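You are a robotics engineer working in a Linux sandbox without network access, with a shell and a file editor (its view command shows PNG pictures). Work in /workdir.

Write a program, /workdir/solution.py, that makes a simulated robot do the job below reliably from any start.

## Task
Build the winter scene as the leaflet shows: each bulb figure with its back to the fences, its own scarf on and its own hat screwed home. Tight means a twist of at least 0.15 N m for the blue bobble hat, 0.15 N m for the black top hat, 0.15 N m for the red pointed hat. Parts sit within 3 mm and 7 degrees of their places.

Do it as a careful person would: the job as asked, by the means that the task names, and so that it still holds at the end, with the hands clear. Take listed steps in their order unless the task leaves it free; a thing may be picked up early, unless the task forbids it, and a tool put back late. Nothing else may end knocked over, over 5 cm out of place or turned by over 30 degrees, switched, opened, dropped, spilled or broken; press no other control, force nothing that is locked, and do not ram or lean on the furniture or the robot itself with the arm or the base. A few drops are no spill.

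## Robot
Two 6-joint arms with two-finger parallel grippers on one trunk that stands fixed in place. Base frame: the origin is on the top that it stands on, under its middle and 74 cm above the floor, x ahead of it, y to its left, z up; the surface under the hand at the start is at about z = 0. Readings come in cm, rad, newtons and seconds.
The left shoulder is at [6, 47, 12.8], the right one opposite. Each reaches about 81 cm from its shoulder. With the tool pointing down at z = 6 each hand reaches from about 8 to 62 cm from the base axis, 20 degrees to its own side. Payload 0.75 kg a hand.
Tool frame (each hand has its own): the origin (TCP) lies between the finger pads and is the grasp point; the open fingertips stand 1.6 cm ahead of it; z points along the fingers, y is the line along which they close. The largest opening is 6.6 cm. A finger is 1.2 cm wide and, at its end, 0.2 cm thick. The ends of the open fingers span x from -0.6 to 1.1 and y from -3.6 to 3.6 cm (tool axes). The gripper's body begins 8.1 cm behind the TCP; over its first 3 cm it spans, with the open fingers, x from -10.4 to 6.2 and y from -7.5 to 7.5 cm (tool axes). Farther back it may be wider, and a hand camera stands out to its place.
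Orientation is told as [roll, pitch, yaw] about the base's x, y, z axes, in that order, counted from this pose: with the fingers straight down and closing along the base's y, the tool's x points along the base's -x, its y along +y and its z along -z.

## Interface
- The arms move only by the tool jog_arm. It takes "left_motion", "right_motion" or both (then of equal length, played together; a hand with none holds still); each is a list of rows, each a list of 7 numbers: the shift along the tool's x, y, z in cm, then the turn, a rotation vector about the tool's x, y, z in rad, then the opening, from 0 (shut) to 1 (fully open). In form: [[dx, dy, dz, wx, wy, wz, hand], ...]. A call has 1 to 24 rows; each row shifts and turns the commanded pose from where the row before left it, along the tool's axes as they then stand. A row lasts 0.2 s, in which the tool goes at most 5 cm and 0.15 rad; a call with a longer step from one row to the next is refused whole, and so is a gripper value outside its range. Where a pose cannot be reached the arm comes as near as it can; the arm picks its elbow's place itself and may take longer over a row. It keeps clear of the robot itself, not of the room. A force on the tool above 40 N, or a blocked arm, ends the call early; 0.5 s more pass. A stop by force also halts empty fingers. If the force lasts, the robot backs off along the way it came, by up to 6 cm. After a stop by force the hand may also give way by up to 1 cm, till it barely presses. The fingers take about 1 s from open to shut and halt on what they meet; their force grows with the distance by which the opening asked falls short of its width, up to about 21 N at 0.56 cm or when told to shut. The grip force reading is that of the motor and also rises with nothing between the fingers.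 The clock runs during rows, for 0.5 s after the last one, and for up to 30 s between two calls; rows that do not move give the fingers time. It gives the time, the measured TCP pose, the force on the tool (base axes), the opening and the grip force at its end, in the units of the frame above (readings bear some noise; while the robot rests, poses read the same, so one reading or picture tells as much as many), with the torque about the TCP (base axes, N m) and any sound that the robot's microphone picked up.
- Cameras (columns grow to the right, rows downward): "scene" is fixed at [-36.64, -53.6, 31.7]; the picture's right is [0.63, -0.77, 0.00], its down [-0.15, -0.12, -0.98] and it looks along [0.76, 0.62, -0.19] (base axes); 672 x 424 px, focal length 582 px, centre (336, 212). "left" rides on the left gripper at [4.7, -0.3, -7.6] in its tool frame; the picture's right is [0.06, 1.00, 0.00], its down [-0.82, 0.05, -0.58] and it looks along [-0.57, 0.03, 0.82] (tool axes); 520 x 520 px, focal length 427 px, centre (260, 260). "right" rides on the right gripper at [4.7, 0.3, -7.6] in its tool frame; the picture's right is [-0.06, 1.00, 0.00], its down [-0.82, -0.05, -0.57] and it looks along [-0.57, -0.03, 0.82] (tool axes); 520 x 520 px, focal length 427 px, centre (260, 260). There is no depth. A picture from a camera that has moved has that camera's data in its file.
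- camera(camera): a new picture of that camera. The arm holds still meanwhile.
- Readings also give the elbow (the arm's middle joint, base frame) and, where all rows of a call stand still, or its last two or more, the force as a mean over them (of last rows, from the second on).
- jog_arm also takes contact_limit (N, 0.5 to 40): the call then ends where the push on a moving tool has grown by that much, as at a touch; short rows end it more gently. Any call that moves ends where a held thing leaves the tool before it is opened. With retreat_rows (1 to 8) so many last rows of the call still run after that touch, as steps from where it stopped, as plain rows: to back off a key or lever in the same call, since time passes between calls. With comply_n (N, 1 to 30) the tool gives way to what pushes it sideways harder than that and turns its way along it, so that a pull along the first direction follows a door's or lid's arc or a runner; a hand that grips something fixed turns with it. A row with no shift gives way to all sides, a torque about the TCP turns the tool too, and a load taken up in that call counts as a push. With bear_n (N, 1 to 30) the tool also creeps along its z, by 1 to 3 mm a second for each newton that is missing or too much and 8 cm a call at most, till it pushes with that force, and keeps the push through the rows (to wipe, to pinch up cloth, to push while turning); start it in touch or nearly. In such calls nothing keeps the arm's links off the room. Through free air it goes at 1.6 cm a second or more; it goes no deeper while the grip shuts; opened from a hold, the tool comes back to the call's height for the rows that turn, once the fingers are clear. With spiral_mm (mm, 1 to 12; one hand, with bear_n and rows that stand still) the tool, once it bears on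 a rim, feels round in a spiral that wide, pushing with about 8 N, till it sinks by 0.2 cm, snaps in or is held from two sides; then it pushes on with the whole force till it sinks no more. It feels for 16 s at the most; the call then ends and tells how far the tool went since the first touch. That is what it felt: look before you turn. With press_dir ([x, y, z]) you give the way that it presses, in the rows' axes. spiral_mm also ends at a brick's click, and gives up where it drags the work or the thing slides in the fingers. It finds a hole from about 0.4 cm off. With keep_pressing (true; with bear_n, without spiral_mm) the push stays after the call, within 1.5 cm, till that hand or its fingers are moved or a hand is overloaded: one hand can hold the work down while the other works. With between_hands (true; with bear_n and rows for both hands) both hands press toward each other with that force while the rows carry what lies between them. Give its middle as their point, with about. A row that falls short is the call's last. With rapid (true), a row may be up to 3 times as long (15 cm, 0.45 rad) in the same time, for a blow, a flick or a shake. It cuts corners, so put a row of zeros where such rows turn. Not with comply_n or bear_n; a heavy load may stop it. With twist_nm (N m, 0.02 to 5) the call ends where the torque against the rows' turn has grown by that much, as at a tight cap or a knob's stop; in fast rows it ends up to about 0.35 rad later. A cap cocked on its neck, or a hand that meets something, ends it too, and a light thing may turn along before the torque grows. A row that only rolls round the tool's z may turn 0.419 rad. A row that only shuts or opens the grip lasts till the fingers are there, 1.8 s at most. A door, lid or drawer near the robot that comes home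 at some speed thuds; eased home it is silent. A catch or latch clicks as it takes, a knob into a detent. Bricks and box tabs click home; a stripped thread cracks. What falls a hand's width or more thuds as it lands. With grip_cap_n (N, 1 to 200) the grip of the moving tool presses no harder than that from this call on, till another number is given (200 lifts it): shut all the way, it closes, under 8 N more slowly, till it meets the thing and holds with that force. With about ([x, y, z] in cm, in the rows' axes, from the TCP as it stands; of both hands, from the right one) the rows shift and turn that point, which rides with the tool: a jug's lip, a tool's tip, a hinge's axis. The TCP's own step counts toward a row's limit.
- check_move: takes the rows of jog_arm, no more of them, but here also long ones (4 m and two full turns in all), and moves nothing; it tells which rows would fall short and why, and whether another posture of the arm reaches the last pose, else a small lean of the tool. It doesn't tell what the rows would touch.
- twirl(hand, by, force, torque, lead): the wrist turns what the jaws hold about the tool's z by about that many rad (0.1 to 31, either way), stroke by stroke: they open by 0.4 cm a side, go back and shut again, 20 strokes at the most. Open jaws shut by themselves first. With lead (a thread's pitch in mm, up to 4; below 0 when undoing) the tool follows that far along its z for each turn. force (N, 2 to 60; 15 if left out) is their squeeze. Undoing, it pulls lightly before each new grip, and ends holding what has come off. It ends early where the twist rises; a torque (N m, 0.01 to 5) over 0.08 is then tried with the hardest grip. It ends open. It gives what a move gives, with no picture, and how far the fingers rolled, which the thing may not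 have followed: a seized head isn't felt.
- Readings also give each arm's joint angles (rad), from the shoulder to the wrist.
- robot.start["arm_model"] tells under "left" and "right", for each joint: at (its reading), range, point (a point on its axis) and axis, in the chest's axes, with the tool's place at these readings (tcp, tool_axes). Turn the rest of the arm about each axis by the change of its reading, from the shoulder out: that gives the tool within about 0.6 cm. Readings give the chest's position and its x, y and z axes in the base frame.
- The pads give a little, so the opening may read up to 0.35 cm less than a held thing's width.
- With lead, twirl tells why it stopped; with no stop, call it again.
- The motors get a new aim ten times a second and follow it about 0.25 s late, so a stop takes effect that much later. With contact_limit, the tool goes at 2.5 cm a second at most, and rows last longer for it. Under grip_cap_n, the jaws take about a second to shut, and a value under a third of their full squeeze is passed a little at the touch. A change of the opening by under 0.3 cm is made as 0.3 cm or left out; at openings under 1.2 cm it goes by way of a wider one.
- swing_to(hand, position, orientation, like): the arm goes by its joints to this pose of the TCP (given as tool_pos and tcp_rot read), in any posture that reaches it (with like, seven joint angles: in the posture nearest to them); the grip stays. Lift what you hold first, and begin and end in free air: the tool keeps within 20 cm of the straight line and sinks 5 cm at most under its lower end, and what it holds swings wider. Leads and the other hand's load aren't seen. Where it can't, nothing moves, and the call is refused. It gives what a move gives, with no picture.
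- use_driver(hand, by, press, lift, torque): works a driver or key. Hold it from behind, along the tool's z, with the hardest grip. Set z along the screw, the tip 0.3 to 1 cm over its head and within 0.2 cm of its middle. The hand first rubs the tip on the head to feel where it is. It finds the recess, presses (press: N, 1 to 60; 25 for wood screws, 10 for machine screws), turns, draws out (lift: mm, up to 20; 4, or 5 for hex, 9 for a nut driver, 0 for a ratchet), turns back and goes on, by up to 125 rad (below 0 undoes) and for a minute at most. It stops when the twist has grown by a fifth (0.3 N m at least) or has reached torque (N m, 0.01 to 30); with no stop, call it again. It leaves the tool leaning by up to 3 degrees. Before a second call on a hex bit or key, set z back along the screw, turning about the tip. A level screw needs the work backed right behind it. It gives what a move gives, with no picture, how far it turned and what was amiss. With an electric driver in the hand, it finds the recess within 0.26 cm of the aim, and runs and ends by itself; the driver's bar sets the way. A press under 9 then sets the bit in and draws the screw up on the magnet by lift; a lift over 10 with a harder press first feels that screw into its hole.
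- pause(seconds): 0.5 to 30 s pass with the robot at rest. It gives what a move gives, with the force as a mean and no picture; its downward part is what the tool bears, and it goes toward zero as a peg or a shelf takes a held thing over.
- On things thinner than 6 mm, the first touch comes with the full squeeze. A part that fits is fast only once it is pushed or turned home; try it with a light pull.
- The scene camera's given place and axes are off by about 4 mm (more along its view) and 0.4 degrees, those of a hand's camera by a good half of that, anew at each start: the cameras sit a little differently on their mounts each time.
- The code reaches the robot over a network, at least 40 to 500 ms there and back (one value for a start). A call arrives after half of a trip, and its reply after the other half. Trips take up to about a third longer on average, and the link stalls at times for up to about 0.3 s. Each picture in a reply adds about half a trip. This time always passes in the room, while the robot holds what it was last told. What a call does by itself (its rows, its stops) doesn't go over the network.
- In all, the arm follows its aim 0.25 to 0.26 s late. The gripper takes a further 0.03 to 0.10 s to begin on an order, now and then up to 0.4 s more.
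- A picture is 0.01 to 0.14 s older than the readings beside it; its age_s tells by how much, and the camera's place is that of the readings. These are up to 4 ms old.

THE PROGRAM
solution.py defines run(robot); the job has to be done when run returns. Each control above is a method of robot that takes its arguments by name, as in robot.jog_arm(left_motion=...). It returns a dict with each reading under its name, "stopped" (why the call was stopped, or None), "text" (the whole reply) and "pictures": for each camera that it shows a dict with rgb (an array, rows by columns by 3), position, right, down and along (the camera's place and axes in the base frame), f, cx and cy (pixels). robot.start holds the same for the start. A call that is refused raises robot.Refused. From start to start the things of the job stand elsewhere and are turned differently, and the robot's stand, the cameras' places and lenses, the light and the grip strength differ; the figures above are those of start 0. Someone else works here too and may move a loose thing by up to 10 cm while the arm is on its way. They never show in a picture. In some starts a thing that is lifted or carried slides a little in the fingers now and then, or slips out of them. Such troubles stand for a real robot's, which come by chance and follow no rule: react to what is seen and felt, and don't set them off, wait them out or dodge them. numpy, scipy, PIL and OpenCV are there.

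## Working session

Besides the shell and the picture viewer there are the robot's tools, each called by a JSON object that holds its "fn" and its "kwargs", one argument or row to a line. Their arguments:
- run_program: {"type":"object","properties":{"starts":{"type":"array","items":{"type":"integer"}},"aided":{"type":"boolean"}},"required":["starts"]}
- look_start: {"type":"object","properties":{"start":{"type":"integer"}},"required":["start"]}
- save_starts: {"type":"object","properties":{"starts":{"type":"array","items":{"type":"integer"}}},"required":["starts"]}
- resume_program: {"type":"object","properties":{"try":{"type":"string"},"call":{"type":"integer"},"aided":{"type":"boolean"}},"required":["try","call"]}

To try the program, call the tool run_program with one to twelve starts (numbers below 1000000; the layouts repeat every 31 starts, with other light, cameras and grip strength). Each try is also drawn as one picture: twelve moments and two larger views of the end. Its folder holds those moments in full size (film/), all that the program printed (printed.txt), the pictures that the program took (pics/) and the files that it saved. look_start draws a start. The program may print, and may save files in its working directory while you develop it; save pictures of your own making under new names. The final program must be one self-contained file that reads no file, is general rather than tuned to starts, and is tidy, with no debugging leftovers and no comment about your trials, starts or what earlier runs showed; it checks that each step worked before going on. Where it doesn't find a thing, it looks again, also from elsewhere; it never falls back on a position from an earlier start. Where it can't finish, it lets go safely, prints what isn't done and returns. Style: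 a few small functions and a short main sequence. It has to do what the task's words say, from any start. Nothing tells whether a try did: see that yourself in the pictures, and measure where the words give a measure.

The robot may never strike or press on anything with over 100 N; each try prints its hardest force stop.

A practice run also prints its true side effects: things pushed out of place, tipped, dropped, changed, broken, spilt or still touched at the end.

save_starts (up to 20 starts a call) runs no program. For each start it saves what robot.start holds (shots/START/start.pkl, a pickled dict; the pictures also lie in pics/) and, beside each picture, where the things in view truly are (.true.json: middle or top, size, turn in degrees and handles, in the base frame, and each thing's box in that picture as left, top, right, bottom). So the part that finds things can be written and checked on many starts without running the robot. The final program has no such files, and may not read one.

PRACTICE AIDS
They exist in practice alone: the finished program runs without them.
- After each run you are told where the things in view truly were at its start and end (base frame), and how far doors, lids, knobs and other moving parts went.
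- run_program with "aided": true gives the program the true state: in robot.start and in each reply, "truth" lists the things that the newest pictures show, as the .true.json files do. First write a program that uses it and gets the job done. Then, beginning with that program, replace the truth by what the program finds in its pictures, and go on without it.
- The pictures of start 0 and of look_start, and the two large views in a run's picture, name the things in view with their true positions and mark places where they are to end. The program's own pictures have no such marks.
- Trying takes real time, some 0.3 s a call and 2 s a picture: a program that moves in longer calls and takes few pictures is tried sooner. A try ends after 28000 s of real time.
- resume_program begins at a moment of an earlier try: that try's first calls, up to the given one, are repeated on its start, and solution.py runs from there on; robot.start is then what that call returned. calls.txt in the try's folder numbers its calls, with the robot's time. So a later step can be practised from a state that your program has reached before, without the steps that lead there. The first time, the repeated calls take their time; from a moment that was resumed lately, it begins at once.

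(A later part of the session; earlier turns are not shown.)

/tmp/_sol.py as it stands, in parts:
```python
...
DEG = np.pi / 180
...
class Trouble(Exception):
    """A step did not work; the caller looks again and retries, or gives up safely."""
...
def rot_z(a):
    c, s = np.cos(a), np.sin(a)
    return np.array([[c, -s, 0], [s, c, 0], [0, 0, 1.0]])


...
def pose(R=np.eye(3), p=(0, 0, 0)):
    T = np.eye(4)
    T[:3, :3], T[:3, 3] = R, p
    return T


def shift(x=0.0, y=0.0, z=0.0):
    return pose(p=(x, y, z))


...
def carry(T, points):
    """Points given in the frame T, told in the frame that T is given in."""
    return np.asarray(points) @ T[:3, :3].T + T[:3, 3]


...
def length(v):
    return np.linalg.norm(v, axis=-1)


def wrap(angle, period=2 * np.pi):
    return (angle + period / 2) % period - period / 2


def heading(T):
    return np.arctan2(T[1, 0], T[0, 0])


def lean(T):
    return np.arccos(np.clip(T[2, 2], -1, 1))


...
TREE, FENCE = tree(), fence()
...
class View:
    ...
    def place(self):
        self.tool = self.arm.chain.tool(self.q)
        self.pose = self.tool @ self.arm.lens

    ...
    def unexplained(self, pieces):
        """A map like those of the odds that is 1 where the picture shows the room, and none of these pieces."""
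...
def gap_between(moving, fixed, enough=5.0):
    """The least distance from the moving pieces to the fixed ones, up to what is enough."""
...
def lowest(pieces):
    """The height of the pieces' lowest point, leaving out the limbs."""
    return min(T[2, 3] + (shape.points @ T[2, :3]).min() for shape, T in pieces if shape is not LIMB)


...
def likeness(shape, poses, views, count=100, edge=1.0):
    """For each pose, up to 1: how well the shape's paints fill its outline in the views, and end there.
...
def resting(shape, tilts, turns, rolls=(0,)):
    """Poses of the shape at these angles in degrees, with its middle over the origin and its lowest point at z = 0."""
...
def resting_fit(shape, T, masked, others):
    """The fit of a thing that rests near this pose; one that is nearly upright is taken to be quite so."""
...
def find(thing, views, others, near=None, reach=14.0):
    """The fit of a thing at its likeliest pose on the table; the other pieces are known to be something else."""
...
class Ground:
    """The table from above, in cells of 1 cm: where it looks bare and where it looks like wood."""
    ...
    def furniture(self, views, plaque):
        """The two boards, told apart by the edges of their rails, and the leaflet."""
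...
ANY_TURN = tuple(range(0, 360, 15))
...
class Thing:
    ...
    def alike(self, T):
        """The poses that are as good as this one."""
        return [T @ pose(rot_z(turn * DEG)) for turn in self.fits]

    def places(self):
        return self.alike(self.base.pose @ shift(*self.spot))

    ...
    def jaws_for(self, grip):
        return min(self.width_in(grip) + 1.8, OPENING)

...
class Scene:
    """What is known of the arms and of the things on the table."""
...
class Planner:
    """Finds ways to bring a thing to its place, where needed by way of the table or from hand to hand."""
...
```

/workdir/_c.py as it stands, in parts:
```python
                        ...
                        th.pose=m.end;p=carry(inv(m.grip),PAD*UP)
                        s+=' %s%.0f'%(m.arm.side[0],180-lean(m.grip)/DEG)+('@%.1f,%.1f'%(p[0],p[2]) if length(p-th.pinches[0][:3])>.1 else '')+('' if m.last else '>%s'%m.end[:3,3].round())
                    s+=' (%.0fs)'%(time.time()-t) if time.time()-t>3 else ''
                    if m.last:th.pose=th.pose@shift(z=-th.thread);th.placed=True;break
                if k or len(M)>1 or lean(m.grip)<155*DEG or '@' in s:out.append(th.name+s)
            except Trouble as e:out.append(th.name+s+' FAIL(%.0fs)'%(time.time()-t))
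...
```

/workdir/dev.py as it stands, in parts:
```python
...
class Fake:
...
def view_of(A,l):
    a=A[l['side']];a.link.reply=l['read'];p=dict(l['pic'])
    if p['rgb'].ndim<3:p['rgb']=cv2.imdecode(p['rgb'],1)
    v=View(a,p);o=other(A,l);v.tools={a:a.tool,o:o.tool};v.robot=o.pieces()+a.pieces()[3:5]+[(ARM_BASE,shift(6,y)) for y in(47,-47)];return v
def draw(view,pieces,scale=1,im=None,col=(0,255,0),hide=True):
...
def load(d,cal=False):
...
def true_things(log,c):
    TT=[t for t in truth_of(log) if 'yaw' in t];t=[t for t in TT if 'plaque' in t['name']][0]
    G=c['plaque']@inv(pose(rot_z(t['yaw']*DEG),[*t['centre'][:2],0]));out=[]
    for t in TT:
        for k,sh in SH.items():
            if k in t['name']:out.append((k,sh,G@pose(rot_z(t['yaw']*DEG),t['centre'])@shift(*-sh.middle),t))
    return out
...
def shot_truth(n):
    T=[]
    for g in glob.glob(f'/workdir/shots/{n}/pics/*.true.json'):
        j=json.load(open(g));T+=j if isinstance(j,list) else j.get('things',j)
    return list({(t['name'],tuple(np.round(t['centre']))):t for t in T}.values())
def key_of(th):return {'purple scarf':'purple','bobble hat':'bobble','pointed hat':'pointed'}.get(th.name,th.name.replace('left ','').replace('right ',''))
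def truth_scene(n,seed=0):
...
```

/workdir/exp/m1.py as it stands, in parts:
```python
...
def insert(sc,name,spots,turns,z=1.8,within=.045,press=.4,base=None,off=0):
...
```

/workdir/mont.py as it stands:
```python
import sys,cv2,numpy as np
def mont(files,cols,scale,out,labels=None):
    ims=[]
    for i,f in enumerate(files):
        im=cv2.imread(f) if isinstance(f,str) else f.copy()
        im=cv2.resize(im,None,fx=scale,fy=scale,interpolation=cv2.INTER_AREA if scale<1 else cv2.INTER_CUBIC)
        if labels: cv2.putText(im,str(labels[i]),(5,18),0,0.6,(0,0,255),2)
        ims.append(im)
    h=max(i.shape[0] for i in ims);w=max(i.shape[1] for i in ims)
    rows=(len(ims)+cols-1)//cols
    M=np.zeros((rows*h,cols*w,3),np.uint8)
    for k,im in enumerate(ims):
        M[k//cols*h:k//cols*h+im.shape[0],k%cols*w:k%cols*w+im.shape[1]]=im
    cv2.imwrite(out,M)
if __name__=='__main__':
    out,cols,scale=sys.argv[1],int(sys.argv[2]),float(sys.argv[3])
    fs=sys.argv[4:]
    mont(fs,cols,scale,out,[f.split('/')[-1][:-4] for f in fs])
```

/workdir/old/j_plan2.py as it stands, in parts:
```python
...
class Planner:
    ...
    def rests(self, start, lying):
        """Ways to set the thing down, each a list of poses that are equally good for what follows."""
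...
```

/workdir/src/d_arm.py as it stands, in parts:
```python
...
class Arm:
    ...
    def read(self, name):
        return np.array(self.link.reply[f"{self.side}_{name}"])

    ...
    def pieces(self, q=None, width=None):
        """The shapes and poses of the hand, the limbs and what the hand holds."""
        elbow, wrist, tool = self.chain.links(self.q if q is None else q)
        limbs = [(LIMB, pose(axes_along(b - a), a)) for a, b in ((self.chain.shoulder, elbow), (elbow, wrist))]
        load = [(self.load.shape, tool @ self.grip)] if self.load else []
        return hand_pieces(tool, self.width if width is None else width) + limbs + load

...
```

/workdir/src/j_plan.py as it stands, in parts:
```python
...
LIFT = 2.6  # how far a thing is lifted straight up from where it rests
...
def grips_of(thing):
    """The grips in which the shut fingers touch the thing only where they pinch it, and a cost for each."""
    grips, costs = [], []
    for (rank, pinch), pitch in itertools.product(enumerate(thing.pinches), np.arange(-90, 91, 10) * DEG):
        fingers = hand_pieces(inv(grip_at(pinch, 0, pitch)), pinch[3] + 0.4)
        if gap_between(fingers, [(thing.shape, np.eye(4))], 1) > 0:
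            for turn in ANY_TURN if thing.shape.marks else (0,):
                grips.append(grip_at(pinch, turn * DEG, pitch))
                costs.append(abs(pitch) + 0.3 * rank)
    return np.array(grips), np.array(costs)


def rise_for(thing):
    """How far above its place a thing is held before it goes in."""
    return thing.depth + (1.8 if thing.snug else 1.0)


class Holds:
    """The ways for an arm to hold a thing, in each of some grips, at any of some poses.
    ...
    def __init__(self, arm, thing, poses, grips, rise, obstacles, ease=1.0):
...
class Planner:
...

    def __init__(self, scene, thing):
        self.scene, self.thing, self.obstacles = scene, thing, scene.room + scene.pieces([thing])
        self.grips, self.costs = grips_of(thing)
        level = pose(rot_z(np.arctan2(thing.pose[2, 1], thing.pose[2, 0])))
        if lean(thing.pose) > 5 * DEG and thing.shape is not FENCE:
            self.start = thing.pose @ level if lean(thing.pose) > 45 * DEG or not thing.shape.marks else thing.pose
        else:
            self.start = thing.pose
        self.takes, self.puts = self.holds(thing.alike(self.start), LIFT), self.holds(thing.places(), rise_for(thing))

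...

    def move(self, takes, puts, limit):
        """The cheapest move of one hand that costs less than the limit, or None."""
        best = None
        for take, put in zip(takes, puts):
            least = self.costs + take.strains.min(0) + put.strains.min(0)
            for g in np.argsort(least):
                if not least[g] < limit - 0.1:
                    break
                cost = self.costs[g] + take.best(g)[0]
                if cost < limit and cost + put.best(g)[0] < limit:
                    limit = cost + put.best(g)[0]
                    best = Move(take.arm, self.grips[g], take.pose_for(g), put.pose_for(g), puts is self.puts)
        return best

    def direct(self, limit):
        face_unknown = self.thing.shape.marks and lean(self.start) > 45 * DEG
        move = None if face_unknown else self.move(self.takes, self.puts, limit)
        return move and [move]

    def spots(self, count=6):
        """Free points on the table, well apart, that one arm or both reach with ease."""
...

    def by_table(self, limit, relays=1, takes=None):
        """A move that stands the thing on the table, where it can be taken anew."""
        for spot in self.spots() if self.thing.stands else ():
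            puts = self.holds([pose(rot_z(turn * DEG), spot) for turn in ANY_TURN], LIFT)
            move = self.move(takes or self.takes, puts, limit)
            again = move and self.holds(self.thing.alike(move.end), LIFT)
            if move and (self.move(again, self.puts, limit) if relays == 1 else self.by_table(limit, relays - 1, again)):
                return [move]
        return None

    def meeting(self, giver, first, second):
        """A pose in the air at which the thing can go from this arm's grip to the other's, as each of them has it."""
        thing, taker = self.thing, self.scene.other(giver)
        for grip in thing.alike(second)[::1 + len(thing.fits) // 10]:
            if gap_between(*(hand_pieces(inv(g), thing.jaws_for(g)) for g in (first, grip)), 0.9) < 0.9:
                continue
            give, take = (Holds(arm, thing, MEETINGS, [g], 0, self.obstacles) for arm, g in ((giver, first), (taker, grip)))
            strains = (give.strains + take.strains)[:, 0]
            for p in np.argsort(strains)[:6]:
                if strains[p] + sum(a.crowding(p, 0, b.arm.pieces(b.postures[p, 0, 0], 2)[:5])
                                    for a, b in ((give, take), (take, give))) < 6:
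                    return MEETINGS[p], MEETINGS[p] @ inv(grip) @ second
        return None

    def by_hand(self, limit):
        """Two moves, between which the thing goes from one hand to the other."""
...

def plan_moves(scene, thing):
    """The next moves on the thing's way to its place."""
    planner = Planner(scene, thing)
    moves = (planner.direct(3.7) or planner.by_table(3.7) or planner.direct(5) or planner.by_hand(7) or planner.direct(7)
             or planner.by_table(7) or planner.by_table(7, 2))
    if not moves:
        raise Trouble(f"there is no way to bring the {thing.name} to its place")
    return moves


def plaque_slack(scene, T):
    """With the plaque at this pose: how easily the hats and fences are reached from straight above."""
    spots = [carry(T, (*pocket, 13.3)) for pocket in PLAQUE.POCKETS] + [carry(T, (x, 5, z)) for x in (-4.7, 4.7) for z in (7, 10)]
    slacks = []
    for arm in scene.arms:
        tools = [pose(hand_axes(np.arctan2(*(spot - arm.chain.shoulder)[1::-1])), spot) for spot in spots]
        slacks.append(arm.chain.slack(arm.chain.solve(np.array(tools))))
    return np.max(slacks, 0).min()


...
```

```bash
cd /workdir && cat > exp/p2.py <<'E'
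from dev import *
def upto(n,name,seed=0):
    sc=truth_scene(n,seed)
    for th in sc.things:
        if th.name==name:return sc,th
        th.pose=th.places()[0]@shift(z=-th.thread);th.placed=True
def why(sc,th):
    P=Planner(sc,th);print(th.name,th.middle,'axis',th.pose[:3,2],'low %.2f'%lowest([(th.shape,th.pose)]),'gap %.2f'%gap_between([(th.shape,th.pose)],P.obstacles),len(P.grips))
    for tag,HH in(('take',P.takes),('put',P.puts)):
        for H in HH:
            ok=np.argwhere(H.strains<np.inf);res=[];arm=H.arm;obs=P.obstacles
            for p,g in ok:
                at,_,off=H.postures[p,g];tips=body=9
                for q in(at,(at+off)/2,off):
                    hand,*fingers,upper,fore=arm.pieces(q,th.jaws_for(P.grips[g]))[:5]
                    tips=min(tips,gap_between(fingers,obs,min(1.2,lowest(fingers)+.1)));body=min(body,gap_between([hand,upper,fore],obs,min(3.,lowest([hand]))))
                res.append((round(min(tips-.15,body-.65),2),round(180-lean(P.grips[g])/DEG),round(tips,2),round(body,2)))
            res.sort(reverse=True);print('  ',arm.side,tag,len(ok),sum(r[0]>0 for r in res),[tuple(map(float,r[1:])) for r in res[:6]])
if __name__=='__main__':
    for n,name in eval(sys.argv[1]):print(n,end=' ');why(*upto(n,name))
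E
cp exp/p2.py _c.py; python3 _c.py "[(n,'pointed hat') for n in(3,10,18,24,26)]+[(22,'snowman'),(30,'right tree')]"; python3 - <<'E'
import sys;sys.path.insert(0,'/workdir')
from dev import *
for n in range(31):print(n,[(t['name'][:8],t['centre'],t['tilt'],t['yaw']) for t in shot_truth(n) if t['tilt']>5])
E
```

```text
3 pointed hat [ 48.3 -14.    2.2] axis [ 0.93  0.08 -0.36] low 0.74 gap 0.03 19
   left take 0 0 []
   right take 37 0 [(90.0, -0.07, 1.24), (90.0, -0.32, 1.65), (90.0, -0.39, 2.3), (80.0, -0.4, 0.73), (80.0, -0.37, -0.07), (80.0, -0.02, -0.08)]
   left put 269 236 [(90.0, 1.2, 2.47), (90.0, 1.2, 1.75), (80.0, 1.2, 3.0), (80.0, 1.2, 3.0), (80.0, 1.2, 2.2), (80.0, 1.2, 2.15)]
   right put 86 84 [(90.0, 1.2, 3.0), (90.0, 1.2, 3.0), (90.0, 1.2, 3.0), (90.0, 1.2, 3.0), (90.0, 1.2, 1.78), (80.0, 1.2, 3.0)]
10 pointed hat [ 49.5 -16.4   2. ] axis [ 0.88 -0.1  -0.47] low 0.25 gap -0.02 19
   left take 0 0 []
   right take 47 0 [(90.0, -0.01, 0.58), (80.0, 0.05, 0.39), (90.0, -0.34, 0.58), (80.0, -0.37, 0.39), (80.0, -0.38, 0.53), (90.0, -0.39, 1.91)]
   left put 195 158 [(90.0, 1.2, 3.0), (90.0, 1.2, 2.18), (80.0, 1.2, 3.0), (80.0, 1.2, 3.0), (80.0, 1.2, 1.99), (80.0, 1.2, 1.89)]
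   right put 136 128 [(90.0, 1.2, 3.0), (90.0, 1.2, 3.0), (90.0, 1.2, 3.0), (90.0, 1.2, 3.0), (80.0, 1.2, 3.0), (80.0, 1.2, 3.0)]
18 pointed hat [ 46.9 -13.6   1.4] axis [ 0.32  0.89 -0.33] low 0.03 gap -0.21 19
   left take 26 0 [(90.0, -0.39, 0.32), (80.0, -0.4, 0.12), (90.0, -0.62, 0.32), (80.0, -0.66, 0.12), (90.0, -0.87, -1.04), (70.0, -0.98, -1.07)]
   right take 37 0 [(90.0, -0.35, 1.33), (90.0, -0.39, 1.29), (80.0, -0.4, 0.94), (90.0, -0.42, 0.86), (80.0, -0.63, -0.06), (80.0, -0.75, 0.37)]
   left put 297 255 [(70.0, 1.2, 2.3), (70.0, 1.2, 2.28), (70.0, 1.2, 2.24), (60.0, 1.2, 3.0), (60.0, 1.2, 3.0), (60.0, 1.2, 3.0)]
   right put 40 10 [(40.0, 1.2, 2.29), (40.0, 1.2, 2.2), (40.0, 1.2, 1.64), (40.0, 0.75, 3.0), (50.0, 0.68, 1.9), (50.0, 0.68, 1.73)]
24 pointed hat [ 46.8 -16.8   2.2] axis [ 0.7   0.64 -0.33] low 0.82 gap -0.03 19
   left take 4 0 [(70.0, -1.3, -1.84), (70.0, -0.83, -1.91), (70.0, -2.21, -4.21), (70.0, -2.62, -4.21)]
   right take 27 0 [(90.0, 0.4, 0.57), (80.0, -0.1, 0.39), (90.0, -0.13, 2.3), (90.0, -0.36, 0.29), (80.0, -0.38, 1.63), (90.0, -0.39, 2.56)]
   left put 185 140 [(90.0, 1.2, 3.0), (90.0, 1.2, 1.77), (90.0, 1.2, 1.77), (80.0, 1.2, 3.0), (80.0, 1.2, 3.0), (80.0, 1.2, 3.0)]
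   right put 94 72 [(90.0, 1.2, 3.0), (90.0, 1.2, 3.0), (90.0, 1.2, 3.0), (80.0, 1.2, 3.0), (80.0, 1.2, 3.0), (80.0, 1.2, 3.0)]
26 pointed hat [ 43.3 -19.1   2.2] axis [-0.28  0.9  -0.33] low 0.84 gap -0.01 19
   left take 0 0 []
   right take 122 12 [(60.0, 1.2, 1.31), (90.0, 1.04, 1.3), (70.0, 1.14, 1.2), (70.0, 0.7, 1.2), (60.0, 0.69, 1.3), (90.0, 0.81, 1.12)]
   left put 248 216 [(80.0, 1.2, 2.84), (80.0, 1.2, 2.5), (70.0, 1.2, 3.0), (70.0, 1.2, 3.0), (70.0, 1.2, 3.0), (70.0, 1.2, 3.0)]
   right put 44 10 [(40.0, 1.2, 2.29), (40.0, 1.2, 1.95), (30.0, 1.2, 3.0), (30.0, 1.2, 3.0), (40.0, 1.1, 3.0), (40.0, 0.75, 3.0)]
22 snowman [46.8 15.6  2.6] axis [ 0.53  0.81 -0.24] low -0.06 gap 2.49 456
   left take 125 0 [(90.0, 0.27, 0.43), (80.0, -0.15, 1.37), (90.0, -0.18, 2.2), (70.0, -0.11, 0.31), (90.0, -0.35, 2.25), (90.0, 0.1, 0.12)]
   right take 0 0 []
   left put 221 210 [(90.0, 1.2, 2.8), (90.0, 1.2, 2.8), (90.0, 1.2, 2.8), (80.0, 1.2, 3.0), (80.0, 1.2, 3.0), (80.0, 1.2, 3.0)]
   right put 143 133 [(90.0, 1.2, 2.8), (90.0, 1.2, 2.8), (90.0, 1.2, 2.8), (90.0, 1.2, 2.79), (90.0, 1.2, 2.79), (90.0, 1.2, 2.12)]
30 right tree [21.3 21.4  1.7] axis [-0.89  0.41 -0.19] low -0.04 gap 0.12 38
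   left take 122 0 [(90.0, 0.12, 1.4), (90.0, 0.11, 1.95), (90.0, -0.02, 2.1), (90.0, -0.06, 2.62), (90.0, -0.19, 2.72), (90.0, -0.21, 2.97)]
   right take 0 0 []
   left put 557 93 [(60.0, 1.2, 3.0), (60.0, 1.2, 2.7), (50.0, 1.2, 3.0), (50.0, 1.2, 2.98), (40.0, 1.2, 3.0), (40.0, 1.2, 3.0)]
   right put 135 0 [(50.0, -0.77, -0.27), (40.0, -0.77, -0.17), (40.0, -0.8, 0.14), (50.0, -0.82, 0.04), (40.0, -0.88, -0.25), (60.0, -0.98, 0.16)]
0 [('black to', [23.2, -10.2, 2.2], 14, 83.0), ('red poin', [42.3, -12.0, 2.2], 109, 80.0)]
1 [('red poin', [46.5, -14.9, 1.7], 97, -51.0)]
2 [('blue bob', [52.6, -29.2, 2.8], 15, -68.0), ('black to', [44.8, -20.2, 2.3], 17, 82.0), ('red poin', [38.8, -29.0, 2.2], 109, -102.0)]
3 [('red poin', [48.3, -14.0, 2.2], 111, 66.0)]
4 [('elf bulb', [59.9, 45.0, 2.6], 104, -88.0), ('red poin', [42.4, -18.6, 2.2], 109, 21.0)]
5 [('blue bob', [50.5, -16.4, 2.8], 18, -88.0), ('red poin', [41.1, -21.1, 2.2], 109, 112.0)]
6 [('black to', [50.8, -39.5, 2.3], 20, -14.0), ('red poin', [50.0, -29.3, 2.0], 119, 150.0)]
7 [('blue bob', [51.1, -22.5, 2.9], 19, 78.0), ('red poin', [44.1, -14.6, 2.2], 109, -24.0)]Traceback (most recent call last):
  File "<stdin>", line 3, in <module>
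KeyError: 'tilt'
```

```bash
cd /workdir && python3 - <<'E'
s=open('src/j_plan.py').read()
a=s.index('    def by_table(');b=s.index('    def meeting(')
s=s[:a]+'''    def rests(self, lying):
        """Ways to set the thing down on the table, each a list of poses that are equally good for what follows."""
        for spot in self.spots():
            for way in range(0, 360, 60) if lying else ():
                yield [shift(*spot) @ T for T in resting(self.thing.shape, self.thing.tilts[-1:], (way,), (90, 270))]
            if self.thing.stands and not lying:
                yield [pose(rot_z(turn * DEG), spot) for turn in ANY_TURN]

    def by_table(self, limit, lying=False):
        """A move that sets the thing down where it can be taken anew."""
        for ends in self.rests(lying) if self.lying or not lying else ():
            move = self.move(self.takes, self.holds(ends, LIFT), limit)
            if move and self.move(self.holds(self.thing.alike(move.end), LIFT), self.puts, limit):
                return [move]
        return None

'''+s[b:]
a=s.index('    def __init__(self, scene, thing):');b=s.index('    def move(')
s=s[:a]+'''    def __init__(self, scene, thing, ease=1.0):
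        self.scene, self.thing, self.ease, self.obstacles = scene, thing, ease, scene.room + scene.pieces([thing])
        self.grips, self.costs = grips_of(thing)
        self.lying, start = lean(thing.pose) > 45 * DEG, thing.pose
        if self.lying and thing.shape is not FENCE:  # a round thing's roll is counted from the top
            start = start @ pose(rot_z(np.arctan2(start[2, 1], start[2, 0])))
        self.takes, self.puts = self.holds(thing.alike(start), LIFT), self.holds(thing.places(), rise_for(thing))

    def holds(self, poses, rise):
        return [Holds(arm, self.thing, poses, self.grips, rise, self.obstacles, self.ease) for arm in self.scene.arms]

'''+s[b:]
s=s.replace("self.thing.shape.marks and lean(self.start) > 45 * DEG","self.thing.shape.marks and self.lying")
s=s.replace("np.arange(-90, 91, 10) * DEG):","np.arange(-130, 131, 10) * DEG):")
a=s.index('def plan_moves(');b=s.index('def plaque_slack')
s=s[:a]+'''def plan_moves(scene, thing):
    """The next moves on the thing's way to its place."""
    for ease, limit in ((1, 5), (0.2, 7.5)):
        planner = Planner(scene, thing, ease)
        moves = (planner.direct(limit - 1.3) or planner.by_table(limit - 1.3) or planner.direct(limit) or planner.by_table(limit)
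                 or planner.by_hand(limit + 2) or planner.by_table(limit, lying=True))
        if moves:
            return moves
    raise Trouble(f"there is no way to bring the {thing.name} to its place")


'''+s[b:]
open('src/j_plan.py','w').write(s)
s=open('exp/p1.py').read()
s=s.replace("if k or len(M)>1 or lean(m.grip)<155*DEG or '@' in s:","if k or len(M)>1 or lean(m.grip)<135*DEG:").replace("'>%s'%m.end[:3,3].round()","'>%s%s'%('L'*int(lean(m.end)>1),m.end[:3,3].round())")
open('exp/p1.py','w').write(s)
E
cp exp/p1.py _c.py; (python3 _c.py "range(0,16)" > /tmp/a.txt 2>&1 &  python3 _c.py "range(16,31)" > /tmp/b.txt 2>&1; wait); cat /tmp/a.txt /tmp/b.txt | sed 's/plaque [^|]*|//'
```

```text
0  pointed hat r70 4s
1  pointed hat r70 4s
2  pointed hat r70 3s
3  pointed hat r100>L[19. -4.  2.] r60 4s
4 elf l90>[56. 46.  0.] l0 | pointed hat r70 3s
5 pointed hat r70 3s
6  pointed hat r70 3s
7 pointed hat r80 3s
8  pointed hat r60 4s
9 plaque 0.03>0.12 by [3.8 1.3] 0 4s
10 pointed hat r100>L[19. -4.  2.] r60 4s
11 pointed hat l70 4s
12 yellow scarf r50@-0.0,1.1 | bobble hat r50 | pointed hat r60 | right tree l90@0.0,3.5>[35.  0. 29.] r0 6s
13 pointed hat r60 4s
14 penguin l100>L[52. 38.  4.] (5s) l80>[18.  1.  0.] l10 | elf l70>[52. 46.  0.] l0 | yellow scarf r50@-0.0,1.1 | pointed hat r70 9s
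15 pointed hat r70 3s
16 pointed hat r70 | left fence l60@-3.1,5.0>[35.  0. 29.] r0 | right tree l50@-0.0,3.5>[27.  0. 29.] r20 7s
17 pointed hat r70 3s
18 pointed hat FAIL(1s) | pointed hat FAIL(1s) 5s
19 yellow scarf r0@0.0,1.1>[18. -8.  0.] l20@0.0,1.1 | bobble hat r50 | pointed hat r70 5s
20  pointed hat r100>L[ 46. -31.   2.] r60 4s
21 pointed hat l70 3s
22  snowman l120>L[39. 27.  4.] (3s) l70>[39. 21.  0.] l0 | pointed hat r80 7s
23 elf l80>[18.  0.  0.] r10 | pointed hat r60 4s
24  pointed hat r100>L[24. -5.  2.] r70 | left tree l110@0.0,3.5>L[35.  0. 29.] r20 7s
25 pointed hat r90 2s
26 pointed hat r80>L[15. -5.  2.] (3s) l70 8s
27 pointed hat r90 4s
28  pointed hat r60 5s
29 pointed hat r60 3s
30 pointed hat r80 | right tree l80 5s
```

```bash
cd /workdir && cat exp/o6.py | head -60; grep -l "tag='survey'\|'sv'" exp/*.py; cat exp/c2.py | head -50; grep -h " views " runs/03[01]*/out.txt runs/029*/out.txt | sed 's/.*fit/fit/' | head -50
```

```text
from dev import *
exec(open('exp/t4.py').read())
r=Kin(pickle.load(open('shots/0/start.pkl','rb')));sc=Scene(r);L,R=sc.arms;t0=time.time()
park(sc,R)
for a,g in((L,1),(R,-1)):
    seen=[]
    for k in range(8):
        v=look(sc,a,[32,5,0],(32,38),(65,50,75)[k%3]*DEG,seen,[1]);seen.append(v);print(v.eye,a.q,r.rows,round(time.time()-t0,1))
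    for x,y in((26,26),(48,26),(48,46),(26,46)) if g>0 else ((26,-12),(46,-12),(46,-32),(26,-32)):
        seen=[]
        for slope in(70,50):
            v=look(sc,a,[x,y,2],(34,40),slope*DEG,seen,[1]);seen.append(v);print(x,y,v.eye,a.q,r.rows,round(time.time()-t0,1))
    park(sc,a)
exp/t4.py
from dev import *
A,log,c=load(sys.argv[1]);V=[view_of(A,l) for l in log]
col=np.array([(128,128,128),(255,220,180),(255,255,255),(0,0,0),(90,90,140),(110,190,230),(40,110,140),(0,60,140),(170,170,255),(0,110,0),(0,255,0),(0,0,255),(255,0,0),(200,0,160),(0,255,255)],np.uint8)
ims=[]
for k in map(int,sys.argv[2:]):
    v=V[k];t=time.time();v.paint(0,np.zeros((1,2)));print(time.time()-t)
    lab=col[v.odds.argmax(0)];lab[v.odds.max(0)<.2]=(255,0,255)
    ims.append(np.vstack([cv2.resize(v.rgb[:,:,::-1],(330,330),interpolation=cv2.INTER_AREA),cv2.resize(lab,(330,330),interpolation=0)]))
cv2.imwrite('v/a.png',np.hstack(ims))
fit 309 0.77 d[-0.13  0.17 -0.3 ] tilt 1.0 yaw -0.2 | base d[-0.04 -0.06 -0.01] tilt 0.0 yaw -0.0
fit 261 0.64 d[-0.09  0.04 -0.31] tilt 0.3 yaw 0.2 | base d[0.02 0.02 0.02] tilt 0.0 yaw -0.0
fit 110 0.5 d[-0.02  0.1   0.14] tilt 1.7 yaw -0.0 | base d[ 0.05 -0.   -0.02] tilt 0.5 yaw -0.0
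fit 107 0.61 d[-0.15 -0.04  0.24] tilt 0.6 yaw 0.0 | base d[-0.01 -0.02  0.01] tilt 0.2 yaw 0.0
fit 263 0.66 d[-0.11 -0.22  0.17] tilt 0.5 yaw 0.1 | base d[-0.03  0.02  0.01] tilt 0.0 yaw -0.0
fit 325 0.78 d[-0.14 -0.15 -0.22] tilt 0.7 yaw 0.3 | base d[-0.    0.01 -0.  ] tilt 0.0 yaw 0.1
fit 275 0.68 d[ 0.03  0.04 -0.18] tilt 1.0 yaw 5.5 | base d[ 0.02 -0.05 -0.  ] tilt 0.0 yaw -0.0
fit 111 0.48 d[-0.01  0.06  0.16] tilt 0.5 yaw 0.2 | base d[ 0.06 -0.08 -0.07] tilt 0.3 yaw -0.0
fit 246 0.62 d[-0.08 -0.07 -0.25] tilt 0.8 yaw 0.2 | base d[-0.06 -0.15 -0.01] tilt 0.0 yaw -0.1
fit 322 0.81 d[-0.18  0.18 -0.18] tilt 0.5 yaw -0.5 | base d[0.   0.14 0.  ] tilt 0.0 yaw -0.1
fit 276 0.66 d[-0.09  0.01 -0.35] tilt 1.3 yaw -0.5 | base d[0.02 0.03 0.01] tilt 0.0 yaw -0.1
fit 86 0.46 d[-0.35  0.    0.39] tilt 2.2 yaw 0.2 | base d[ 0.04  0.13 -0.07] tilt 0.5 yaw -0.0
fit 104 0.46 d[-0.09  0.08  0.33] tilt 2.2 yaw 0.0 | base d[ 0.09 -0.04 -0.  ] tilt 0.4 yaw 0.0
fit 103 0.47 d[-0.05  0.17  0.35] tilt 0.9 yaw -0.1 | base d[ 0.03  0.1  -0.05] tilt 0.4 yaw -0.1
fit 84 0.4 d[ 0.23 -0.16  0.19] tilt 3.2 yaw -0.2 | base d[-0.05 -0.06 -0.  ] tilt 0.2 yaw -0.0
fit 98 0.54 d[ 0.39 -0.3  -0.19] tilt 1.7 yaw -0.1 | base d[-0.05 -0.03  0.01] tilt 0.0 yaw -0.0
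fit 303 0.53 d[ 0.18 -0.24 -0.14] tilt 0.4 yaw -0.7 | base d[-0.01 -0.04 -0.  ] tilt 0.0 yaw 0.3
fit 157 0.71 d[ 0.11  0.21 -0.25] tilt 0.8 yaw -0.1 | base d[-0.01 -0.06 -0.  ] tilt 0.0 yaw -0.0
fit 111 0.48 d[ 0.06  0.16 -0.26] tilt 0.7 yaw -0.1 | base d[-0.01  0.1  -0.01] tilt 0.0 yaw -0.1
fit 87 0.49 d[-0.02 -0.08  0.08] tilt 2.7 yaw 0.2 | base d[-0.01  0.01 -0.  ] tilt 0.0 yaw 0.0
fit 113 0.54 d[-0.06  0.22 -0.12] tilt 0.6 yaw 0.1 | base d[-0.03 -0.08  0.  ] tilt 0.0 yaw 0.3
fit 105 0.51 d[ 0.03 -0.05 -0.02] tilt 0.2 yaw 0.1 | base d[ 0.03 -0.03  0.  ] tilt 0.0 yaw -0.2
```

```bash
cd /workdir && cat > exp/q1.py <<'E'
from dev import *
for n in eval(sys.argv[1]):
    A,log,c=load(f'data/{n}',cal=True);V=[view_of(A,l) for l in log];sc=Scene(Fake(pickle.load(open(f'data/{n}/start.pkl','rb'))));sc.plaque.pose=c['plaque'];t0=time.time()
    TT=true_things(log,c);sc.ground=Ground(V);sc.furniture=sc.ground.furniture(V,c['plaque']);out=[]
    for (sh,T),k in zip(sc.furniture,('figure b','hat board','leaflet')):
        t=[t for t in TT if t[0]==k]
        out.append('%s %s %.0f'%(k[0],(carry(T,sh.middle)-t[0][3]['centre'])[:2].round(1),wrap(heading(T)/DEG-t[0][3]['yaw'],180 if k=='leaflet' else 360)) if t else k[0]+'?')
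    print(n,len(V),*out,'%.0fs'%(time.time()-t0));out=[]
    by={t.name:t for t in sc.things}
    for name in('yellow scarf','red scarf','purple scarf','bobble hat','pointed hat','left tree','right tree','elf','snowman','penguin','top hat','left fence','right fence'):
        th=by[name];f=find(th,V,sc.pieces());th.pose=f.pose;t=min((t for t in TT if t[0]==key_of(th)),key=lambda t:length(th.middle-carry(t[2],th.shape.middle)),default=None)
        e=length(th.middle-carry(t[2],th.shape.middle)) if t else -1
        s='%s %.2f e%.1f'%(name[:3]+name[-5:][:0],f.merit,e)
        if t and abs(lean(f.pose)/DEG-t[3]['tilt'])>4:s+=' TILT %.0f/%d'%(lean(f.pose)/DEG,t[3]['tilt'])
        if t and len(th.turns)>1 and t[3]['tilt']<5:s+=' y%.0f'%wrap((heading(f.pose)-heading(t[2]))/DEG,360 if th.shape.marks else 180)
        out.append(s)
    print('   ',' | '.join(out),'%.0fs'%(time.time()-t0),flush=True);del V
E
cp exp/q1.py _c.py; (python3 _c.py "[0,1,2,3,4,5]" > /tmp/a.txt 2>&1 &  python3 _c.py "[6,7,8,12,14,15,16]" > /tmp/b.txt 2>&1; wait); cat /tmp/a.txt /tmp/b.txt
```

```text
0 34 f [-3.3 -0.3] 90 h [0.9 0.3] 0 l [1.  1.5] 0 3s
    yel 1.32 e0.2 | red 1.36 e0.1 | pur 1.41 e0.1 | bob 1.23 e0.2 | poi 1.26 e0.1 | lef 1.24 e0.2 | rig 1.09 e0.3 | elf 1.04 e0.2 y-2 | sno 1.04 e0.2 y158 | pen 0.74 e0.2 y20 | top 1.18 e0.1 | lef 0.84 e0.2 y-1 | rig 0.83 e1.1 y-0 57s
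1 34 f [0.2 0.2] -0 h [0.1 0.1] -0 l [0.  1.5] 0 3s
    yel 1.20 e0.3 | red 1.28 e0.2 | pur 1.35 e0.1 | bob 1.35 e0.3 | poi 1.34 e0.2 | lef 1.22 e0.2 | rig 1.05 e0.1 | elf 1.11 e0.3 y-178 | sno 0.47 e34.1 TILT 119/0 y17 | pen 0.26 e1.3 TILT 12/0 y88 | top 1.06 e0.3 | lef 0.71 e1.1 TILT 9/0 y2 | rig 0.86 e0.3 y0 53s
2 34 f [-0.3 -0.3] 0 h [-0.4 -0.3] 0 l [-0.3  0.8] 0 3s
    yel 1.15 e0.3 | red 1.34 e0.1 | pur 1.27 e0.2 | bob 1.33 e0.2 | poi 1.31 e0.2 | lef 1.07 e0.4 | rig 1.08 e0.3 | elf 0.95 e0.4 y5 | sno 0.62 e39.7 TILT 103/0 y36 | pen 0.24 e17.4 TILT 124/0 y-157 | top 1.29 e0.1 | lef 0.29 e39.9 TILT 8/0 y69 | rig 0.61 e0.6 y-2 50s
3 34 f [-3.9  0.6] -87 h [-0.6 -0. ] 0 l [0.  0.5] 0 3s
    yel 1.32 e0.4 | red 1.40 e0.3 | pur 0.46 e47.8 TILT 14/0 | bob 1.30 e0.4 | poi 0.54 e69.8 TILT 101/111 | lef 1.23 e0.1 | rig 1.17 e0.1 | elf 0.94 e0.3 y3 | sno 1.04 e0.3 y150 | pen 0.87 e0.3 y7 | top 1.02 e0.4 | lef 0.56 e0.5 TILT 9/0 y-1 | rig 0.52 e1.0 TILT 7/0 y-1 52s
4 34 f [-0.4  0.1] 0 h [-0.5  0.1] -0 l [-0.6 -0.1] 0 3s
    yel 1.22 e0.3 | red 1.31 e0.1 | pur 1.33 e0.2 | bob 1.33 e0.2 | poi 1.36 e0.1 | lef 1.27 e0.1 | rig 1.26 e0.1 | elf 1.10 e0.1 | sno 0.69 e43.0 TILT 94/0 y-16 | pen 0.95 e0.2 y32 | top 1.05 e0.2 | lef 0.27 e33.9 TILT 77/0 y83 | rig 0.24 e41.6 TILT 91/0 y71 54s
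5 34 f [0.2 0.1] 0 h [0.2 0.1] 0 l [0.  0.5] -3 3s
    yel 1.26 e0.3 | red 1.36 e0.1 | pur 1.36 e0.2 | bob 1.38 e0.2 | poi 0.67 e72.2 TILT 96/109 | lef 1.24 e0.2 | rig 1.24 e0.3 | elf 1.01 e0.3 y1 | sno 1.21 e0.3 y-1 | pen 0.47 e3.2 TILT 108/0 y116 | top 1.28 e0.3 | lef 0.34 e43.6 TILT 90/0 y2 | rig 0.35 e37.9 TILT 84/0 y65 52s
6 34 f [-5.9  1.3] 92 h [-0.7  0.1] -0 l [0.  0.5] 0 3s
    yel 1.27 e0.3 | red 1.21 e0.2 | pur 1.38 e0.2 | bob 1.30 e0.2 | poi 1.42 e0.2 | lef 1.23 e0.3 | rig 1.20 e0.3 | elf 1.04 e0.4 y-4 | sno 0.59 e29.8 TILT 102/0 y14 | pen 0.06 e24.9 TILT 97/0 y180 | top 1.26 e0.4 | lef 0.85 e0.3 y1 | rig 0.62 e0.6 TILT 10/0 y3 55s
7 34 f [-0.3  0.1] 1 h [-0.8  0.2] 0 l [0.  1.5] 0 2s
    yel 1.25 e0.3 | red 1.20 e0.2 | pur 1.28 e0.2 | bob 1.44 e0.3 | poi 1.34 e0.2 | lef 1.32 e0.3 | rig 1.17 e0.2 | elf 1.05 e0.4 y2 | sno 0.67 e33.3 TILT 101/0 y-6 | pen 0.83 e0.4 y5 | top 1.30 e0.3 | lef 0.87 e0.3 y-0 | rig 0.70 e0.4 TILT 5/0 y-0 55s
8 34 f [-0.1  0.3] 1 h [0.3 0.3] 0 l [0.4 2. ] -1 3s
    yel 1.31 e0.2 | red 1.31 e0.2 | pur 1.27 e0.1 | bob 1.34 e0.2 | poi 1.38 e0.3 | lef 1.20 e0.1 | rig 1.12 e0.2 | elf 1.15 e0.3 y3 | sno 0.60 e12.0 TILT 104/0 y116 | pen 1.00 e0.2 y12 | top 1.17 e0.2 | lef 0.66 e0.4 y1 | rig 0.69 e0.2 y-0 53s
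12 34 f [-0.6  0.1] 0 h [-0.2  0.2] 180 l [0.3 0.7] 1 3s
    yel 1.27 e0.3 | red 1.32 e0.2 | pur 1.28 e0.2 | bob 1.38 e0.3 | poi 1.35 e0.2 | lef 1.11 e0.2 | rig 0.91 e0.2 | elf 0.94 e0.4 y-1 | sno 1.29 e0.2 y-2 | pen 0.18 e21.6 TILT 101/0 y25 | top 1.06 e0.3 | lef 0.17 e34.2 TILT 22/0 y65 | rig 0.22 e85.2 TILT 19/0 y51 53s
14 34 f [-0.1  0.2] 0 h [0.3 0.3] 0 l [1.  1.5] 0 3s
    yel 1.16 e0.3 | red 1.27 e0.2 | pur 1.24 e0.2 | bob 1.29 e0.2 | poi 1.41 e0.2 | lef 1.35 e0.1 | rig 1.25 e0.1 | elf 0.98 e0.2 | sno 1.21 e0.1 y-2 | pen 0.99 e0.2 | top 1.35 e0.2 | lef 0.71 e0.1 y-0 | rig 0.22 e85.2 TILT 17/0 y71 54s
15 34 f [-5.3 -0.8] 90 h [-0.   0.4] 0 l [-0.1  0.9] 1 3s
    yel 1.28 e0.2 | red 1.27 e0.1 | pur 1.26 e0.2 | bob 1.39 e0.1 | poi 1.39 e0.1 | lef 1.23 e0.1 | rig 1.14 e0.1 | elf 0.88 e0.2 y-1 | sno 1.16 e0.2 y-1 | pen 0.66 e25.2 TILT 92/0 y43 | top 1.10 e0.3 | lef 0.76 e0.3 y0 | rig 0.63 e1.2 TILT 13/0 y-1 53s
16 34 f [-1.9  0.4] 92 h [0.2 0.2] -1 l [1.  0.5] 0 2s
    yel 1.17 e0.2 | red 1.35 e0.1 | pur 1.20 e0.2 | bob 1.27 e0.1 | poi 1.26 e0.1 | lef 1.27 e0.2 | rig 1.23 e0.2 | elf 1.15 e0.1 y-11 | sno 0.82 e30.3 TILT 99/0 y6 | pen 0.73 e0.2 y37 | top 1.19 e0.1 | lef 0.26 e34.5 TILT 81/0 y65 | rig 0.26 e41.4 TILT 89/0 y79 27s
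```

```bash
cd /workdir && cat old/src1/i_scene.py; sed -n '/^def search/,$p' old/src1/g_find.py; cat old/src1/h_job.py | head -80
```

```text
WALLS = Shape(box((-30, 90), (67, 70), (0, 70)), box((76, 80), 70, (0, 70)), spacing=20)
UNSEEN = Shape(box((15, 70), 70, (0, 13)), box((52, 80), 70, (0, 30)), spacing=20)


class Scene:
    """What is known of the arms and of the things on the table."""

    def __init__(self, robot):
        self.link = Link(robot)
        self.arms = [Arm(self.link, side) for side in ("left", "right")]
        self.things, self.plaque = things_of_the_job(), Thing("plaque", PLAQUE)
        self.room = [(shape, np.eye(4)) for shape in (TRUNK, WALLS, UNSEEN)]

    def other(self, arm):
        return self.arms[arm is self.arms[0]]

    def pieces(self, without=()):
        """The shapes and poses of what stands on the table."""
        left_out = [*without, *(arm.load for arm in self.arms)]
        return [(t.shape, t.pose) for t in (self.plaque, *self.things.values()) if t.pose is not None and t not in left_out]

    def obstacles(self, arm, without=()):
        return self.room + self.pieces(without) + self.other(arm).pieces()

    def screens(self, arm, without=()):
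        """What may hide things from this arm's camera."""
        mate = self.other(arm)
        return self.pieces(without) + mate.pieces()[:5 if mate.load in without else None]

    def picture(self, arm):
        view = arm.picture()
        bases = [(ARM_BASE, shift(*a.chain.shoulder[:2])) for a in self.arms]
        view.robot = self.other(arm).pieces()[:5] + arm.pieces()[3:5] + bases
        view.tools = {a: a.tool for a in self.arms}
        return view
def search(shape, rests, views, spots, spread):
    """Likely poses of a shape, best first, with their likenesses: each way to rest is tried at each spot."""
    poses = np.repeat(rests, len(spots), 0)
    poses[:, :3, 3] += np.tile(spots, (len(rests), 1))
    scores = np.concatenate([likeness(shape, some, views, 10, 0) for some in np.array_split(poses, 1 + len(poses) // 9000)])
    poses = poses[np.argsort(-scores)[:2500]]
    for kept, tries, count, size in ((2500, 1, 20, 1), (400, 6, 30, 1), (120, 10, 50, 0.8), (40, 16, 100, 0.6),
                                     (16, 30, 100, 0.4), (12, 30, 100, 0.3), (12, 30, 100, 0.2)):
        poses, scores = climb(shape, distinct(shape, poses, kept, 3 * spread[3] / size ** 0.5), views, size * spread, tries, count)
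    return poses, scores


def resting(shape, tilts, turns, rolls=(0,)):
    """Poses of the shape at these angles in degrees, with its middle over the origin and its lowest point at z = 0."""
    poses = []
    for turn, tilt, roll in grid(turns, tilts, rolls) * DEG:
        R = rot_z(turn) @ rot_x(tilt) @ rot_z(roll)
        poses.append(pose(R, [*-(R @ shape.middle)[:2], -(shape.points @ R[2]).min()]))
    return poses


def face_turn(shape, T, views, turns):
    """Of these turns about its own axis, the one that best puts a figure's marks where the pictures show them."""
    points, paints, grounds = map(np.array, zip(*shape.marks))
    spots = np.array([carry(T @ pose(rot_z(turn)), points) for turn in turns])
    outward = unit(spots - carry(T, points * [0, 0, 1] - [0, 0, 0.5]))
    scores = np.zeros(len(turns))
    for view in views:
        cells, size = view.cells(spots), view.odds[0].size
        mark, ground = view.odds.take(cells + paints * size), view.odds.take(cells + grounds * size)
        facing = np.clip(3 * (unit(view.eye - spots) * outward).sum(-1) - 0.8, 0, 1)
        scores += (facing * (2 * np.maximum(mark - np.maximum(ground, -0.5), 0) - 0.3 * np.maximum(ground, 0))).mean(1)
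    return turns[scores.argmax()], scores.max()


def turn_to_face(shape, fit, views, others):
    """A figure's fit, turned so that its face is right and then fitted again, by its foot."""
    turn, fit.face = face_turn(shape, fit.pose, views, np.arange(-180, 180, 3) * DEG)
    T = fit.pose @ pose(rot_z(turn))
    again = fit_outline(shape, T, views, doubt(0.07, 0.2, 0.05), others, (4, 3, 2, 2))
    again.face = fit.face
    return again


def best_views(views, point, count):
    return sorted((v for v in views if v.shows(point[None])[0]), key=lambda v: length(v.eye - point))[:count]


def find(thing, views, others, near=None, reach=12.0):
    """The fit of a thing at its likeliest pose, or None; the other pieces are known to be something else."""
    shape, large = thing.shape, thing.shape.radius > 10
    step, heights = (3, (0,)) if large else (1.4, (0.2, 1.2))
    spots = grid(np.arange(12, 68, step), np.arange(-52, 62, step), heights)
    if near is not None:
        spots = spots[length(spots[:, :2] - near[:2]) < reach]
    rests = resting(shape, (0,), thing.turns) + resting(shape, thing.tilts, range(0, 360, 30), thing.turns[:2 if shape.marks else 1])
    spread = np.array([0, 0, 0.08, 1, 1, 0] if large else [0.08, 0.08, 0.15, 0.4, 0.4, 0.4])
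    masked = [(view, view.unexplained(others + view.robot)) for view in views]
    poses, _ = search(shape, rests, masked, spots, spread)
    fits = []
    for T in distinct(shape, poses, 4, 5 * spread[3]):
        best = best_views(views, carry(T, shape.middle), 5)
        if best:
            fit = fit_outline(shape, T, best, doubt(0.05, 1, 0.001, 0.02) if large else doubt(0.2, 0.5), others, (8, 6, 4, 3, 2))
            fit = turn_to_face(shape, fit, best, others) if shape.marks else fit
            fit.likeness = likeness(shape, fit.pose[None], masked)[0]
            fits.append(fit)
    return max(fits, key=lambda fit: fit.merit, default=None)


def add_rails(boards, views):
    """Tells the two boards apart, and which way round they lie, by the edges of their rails."""
    def best_fit(shape, T):
        seen = best_views(views, T[:3, 3], 8)
        fits = [fit_outline(shape, T @ pose(rot_z(k * np.pi / 2)), seen, doubt(0.05, 1, 0.001, 0.02), (), (8, 5, 3, 2)) for k in range(4)]
        return max(fits, key=lambda fit: fit.support)

    fits = {(k, shape): best_fit(shape, board.pose) for k, board in enumerate(boards) for shape in (FIGURE_BOARD, HAT_BOARD)}
    order = max(itertools.permutations((FIGURE_BOARD, HAT_BOARD)), key=lambda shapes: sum(fits[key].support for key in enumerate(shapes)))
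    for (k, shape), board in zip(enumerate(order), boards):
        board.shape, board.pose = shape, fits[k, shape].pose
    return [round(f.support, 2) for f in fits.values()]


# ---------------------------------------------------------------- the job

@dataclass(eq=False)
class Thing:
    """Something on the table. Angles are in degrees: the turns that look different, and the tilts at which it may lie."""
    name: str
    shape: Shape
    turns: tuple = (0,)
    tilts: tuple = ()
    pinch: float = 0.0  # the height at which the fingers take it
    width: float = 0.0  # its width there
    depth: float = 0.0  # how far it goes down into or over its place
    tips: tuple = ((0, 0, 0.3),)  # the points that have to meet their place first
    pose: np.ndarray = None
    merit: float = 0.0

    @property
    def middle(self):
        return carry(self.pose, self.shape.middle)


def things_of_the_job():
    figure = dict(turns=(0, 180, 90, 270), tilts=(104,), pinch=10.2, width=2.6, depth=1.1)
    ring, cap = dict(pinch=0.75, width=5.6, depth=5.3), dict(pinch=1.4, width=3.35, depth=1.4)
    return {thing.name: thing for thing in (
        Thing("leaflet", LEAFLET, tuple(range(0, 360, 15))),
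        *(Thing(f"{which} board", BOARD, tuple(range(0, 180, 15))) for which in ("first", "second")),
        *(Thing(f"{paint} scarf", scarf(paint), **ring) for paint in ("red", "purple", "yellow")),
        Thing("bobble hat", BOBBLE_HAT, tilts=(100,), **cap), Thing("pointed hat", POINTED_HAT, tilts=(108,), **cap),
        *(Thing(f"{which} tree", TREE, tilts=(75, 102), pinch=3.35, width=3.95, depth=1.1) for which in ("first", "second")),
        Thing("elf", ELF, **figure), Thing("snowman", SNOWMAN, **figure), Thing("penguin", PENGUIN, **figure),
        Thing("top hat", TOP_HAT, tilts=(97,), **cap),
        *(Thing(f"{which} fence", FENCE, tuple(range(0, 180, 15)), (90,), pinch=4.9, width=0.75, depth=1.1,
                tips=((-3, 0, 0.3), (3, 0, 0.3)))
          for which in ("first", "second")))}
```

```bash
cd /workdir && grep -l "find(" exp/*.py; cat exp/o4.py exp/o5.py | head -60
```

```text
exp/f4.py
exp/q1.py
from dev import *
d=sys.argv[1]
log=[l for l in pickle.load(open(d+'/log.pkl','rb')) if l['tag']!='cal' or len(sys.argv)>2]
dec=lambda r:r if r.ndim==3 else cv2.imdecode(r,1)
mont([dec(l['pic']['rgb'])[::-1,::-1,::-1] for l in log],9,.4,'v/a.png',[f"{i} {l['tag']}" for i,l in enumerate(log)])
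from dev import *
import re
A,log,c=load('13')
R=A['right']
for P,t in pickle.load(open('runs/013_start13/chk.pkl','rb')):
    m=re.search(r"row (\d+): the arm would meet the robot's body; short by ([\d.]+)",t)
    if not m:continue
    k=int(m[1])-1;T=P[k].copy();T[:2,3]*=1+float(m[2])/length(T[:2,3])
    e,w,_=R.chain.links(R.chain.solve(T));S=e+(w-e)*np.linspace(0,1,31)[:,None];d=length(S[:,:2])
    print(T[:3,3],w,round(d.min(),1),d.argmin(),end=' | ')
    print()
ims=[]
for l in log:
    v=view_of(A,l);im=np.clip((v.rgb[:,:,::-1]/255.)**.7*255,0,255).astype(np.uint8).copy()
    o=other(A,l);e,w,T=o.chain.links(o.q)
    def seg(a,b,r):
        for p in a+(b-a)*np.linspace(0,1,6)[:,None]:
            z=(p-v.eye)@v.pose[:3,2]
            if z>3:cv2.circle(im,tuple(v.pixels(p).astype(int)),int(r*v.f/z),(0,255,0),1)
    seg(o.chain.shoulder,e,4);seg(e,w,3.5);seg(np.zeros(3),np.array([0,0,40.]),5)
    ims.append(im[::-1,::-1])
mont(ims,3,1,'v/a.png')
```

```bash
cd /workdir && cat > _c.py <<'E'
from dev import *
n=sys.argv[1]
A,log,c=load(f'data/{n}',cal=True);V=[view_of(A,l) for l in log]
TT=true_things(log,c);P=[(t[1],t[2]) for t in TT if t[3]['tilt']<5 and t[1].radius<10]
ims=[cv2.resize(draw(v,P,1),(390,390),interpolation=cv2.INTER_AREA) for v,l in zip(V,log) if l['tag']!='cal' and l['side']=='left']
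ims+=[ims[0]*0]*(-len(ims)%4)
cv2.imwrite('v/a.png',np.vstack([np.hstack(ims[k:k+4]) for k in range(0,len(ims),4)]))
masked=[(v,v.unexplained(v.robot)) for v in V]
for k,sh,T,t in TT:
    if k in('snowman','penguin','fence','elf'):
        f=resting_fit(sh,T,masked,[p for p in P if p[1] is not T]);print(k,t['centre'],f.count,round(f.support,2),round(f.likeness,2),round(likeness(sh,T[None],masked)[0],2),round(wrap(heading(f.pose)-heading(T))/DEG))
E
python3 _c.py 1
```

```text
penguin [45.2, 33.8, 6.6] 446 0.64 0.16 0.29 47
snowman [45.1, 26.3, 6.6] 550 0.79 0.26 0.18 -157
elf [50.8, 44.2, 6.6] 496 0.78 0.48 0.36 3
fence [29.4, 40.1, 4.0] 702 0.6 0.26 0.15 0
fence [29.1, 28.1, 4.0] 734 0.54 0.16 0.19 0
```

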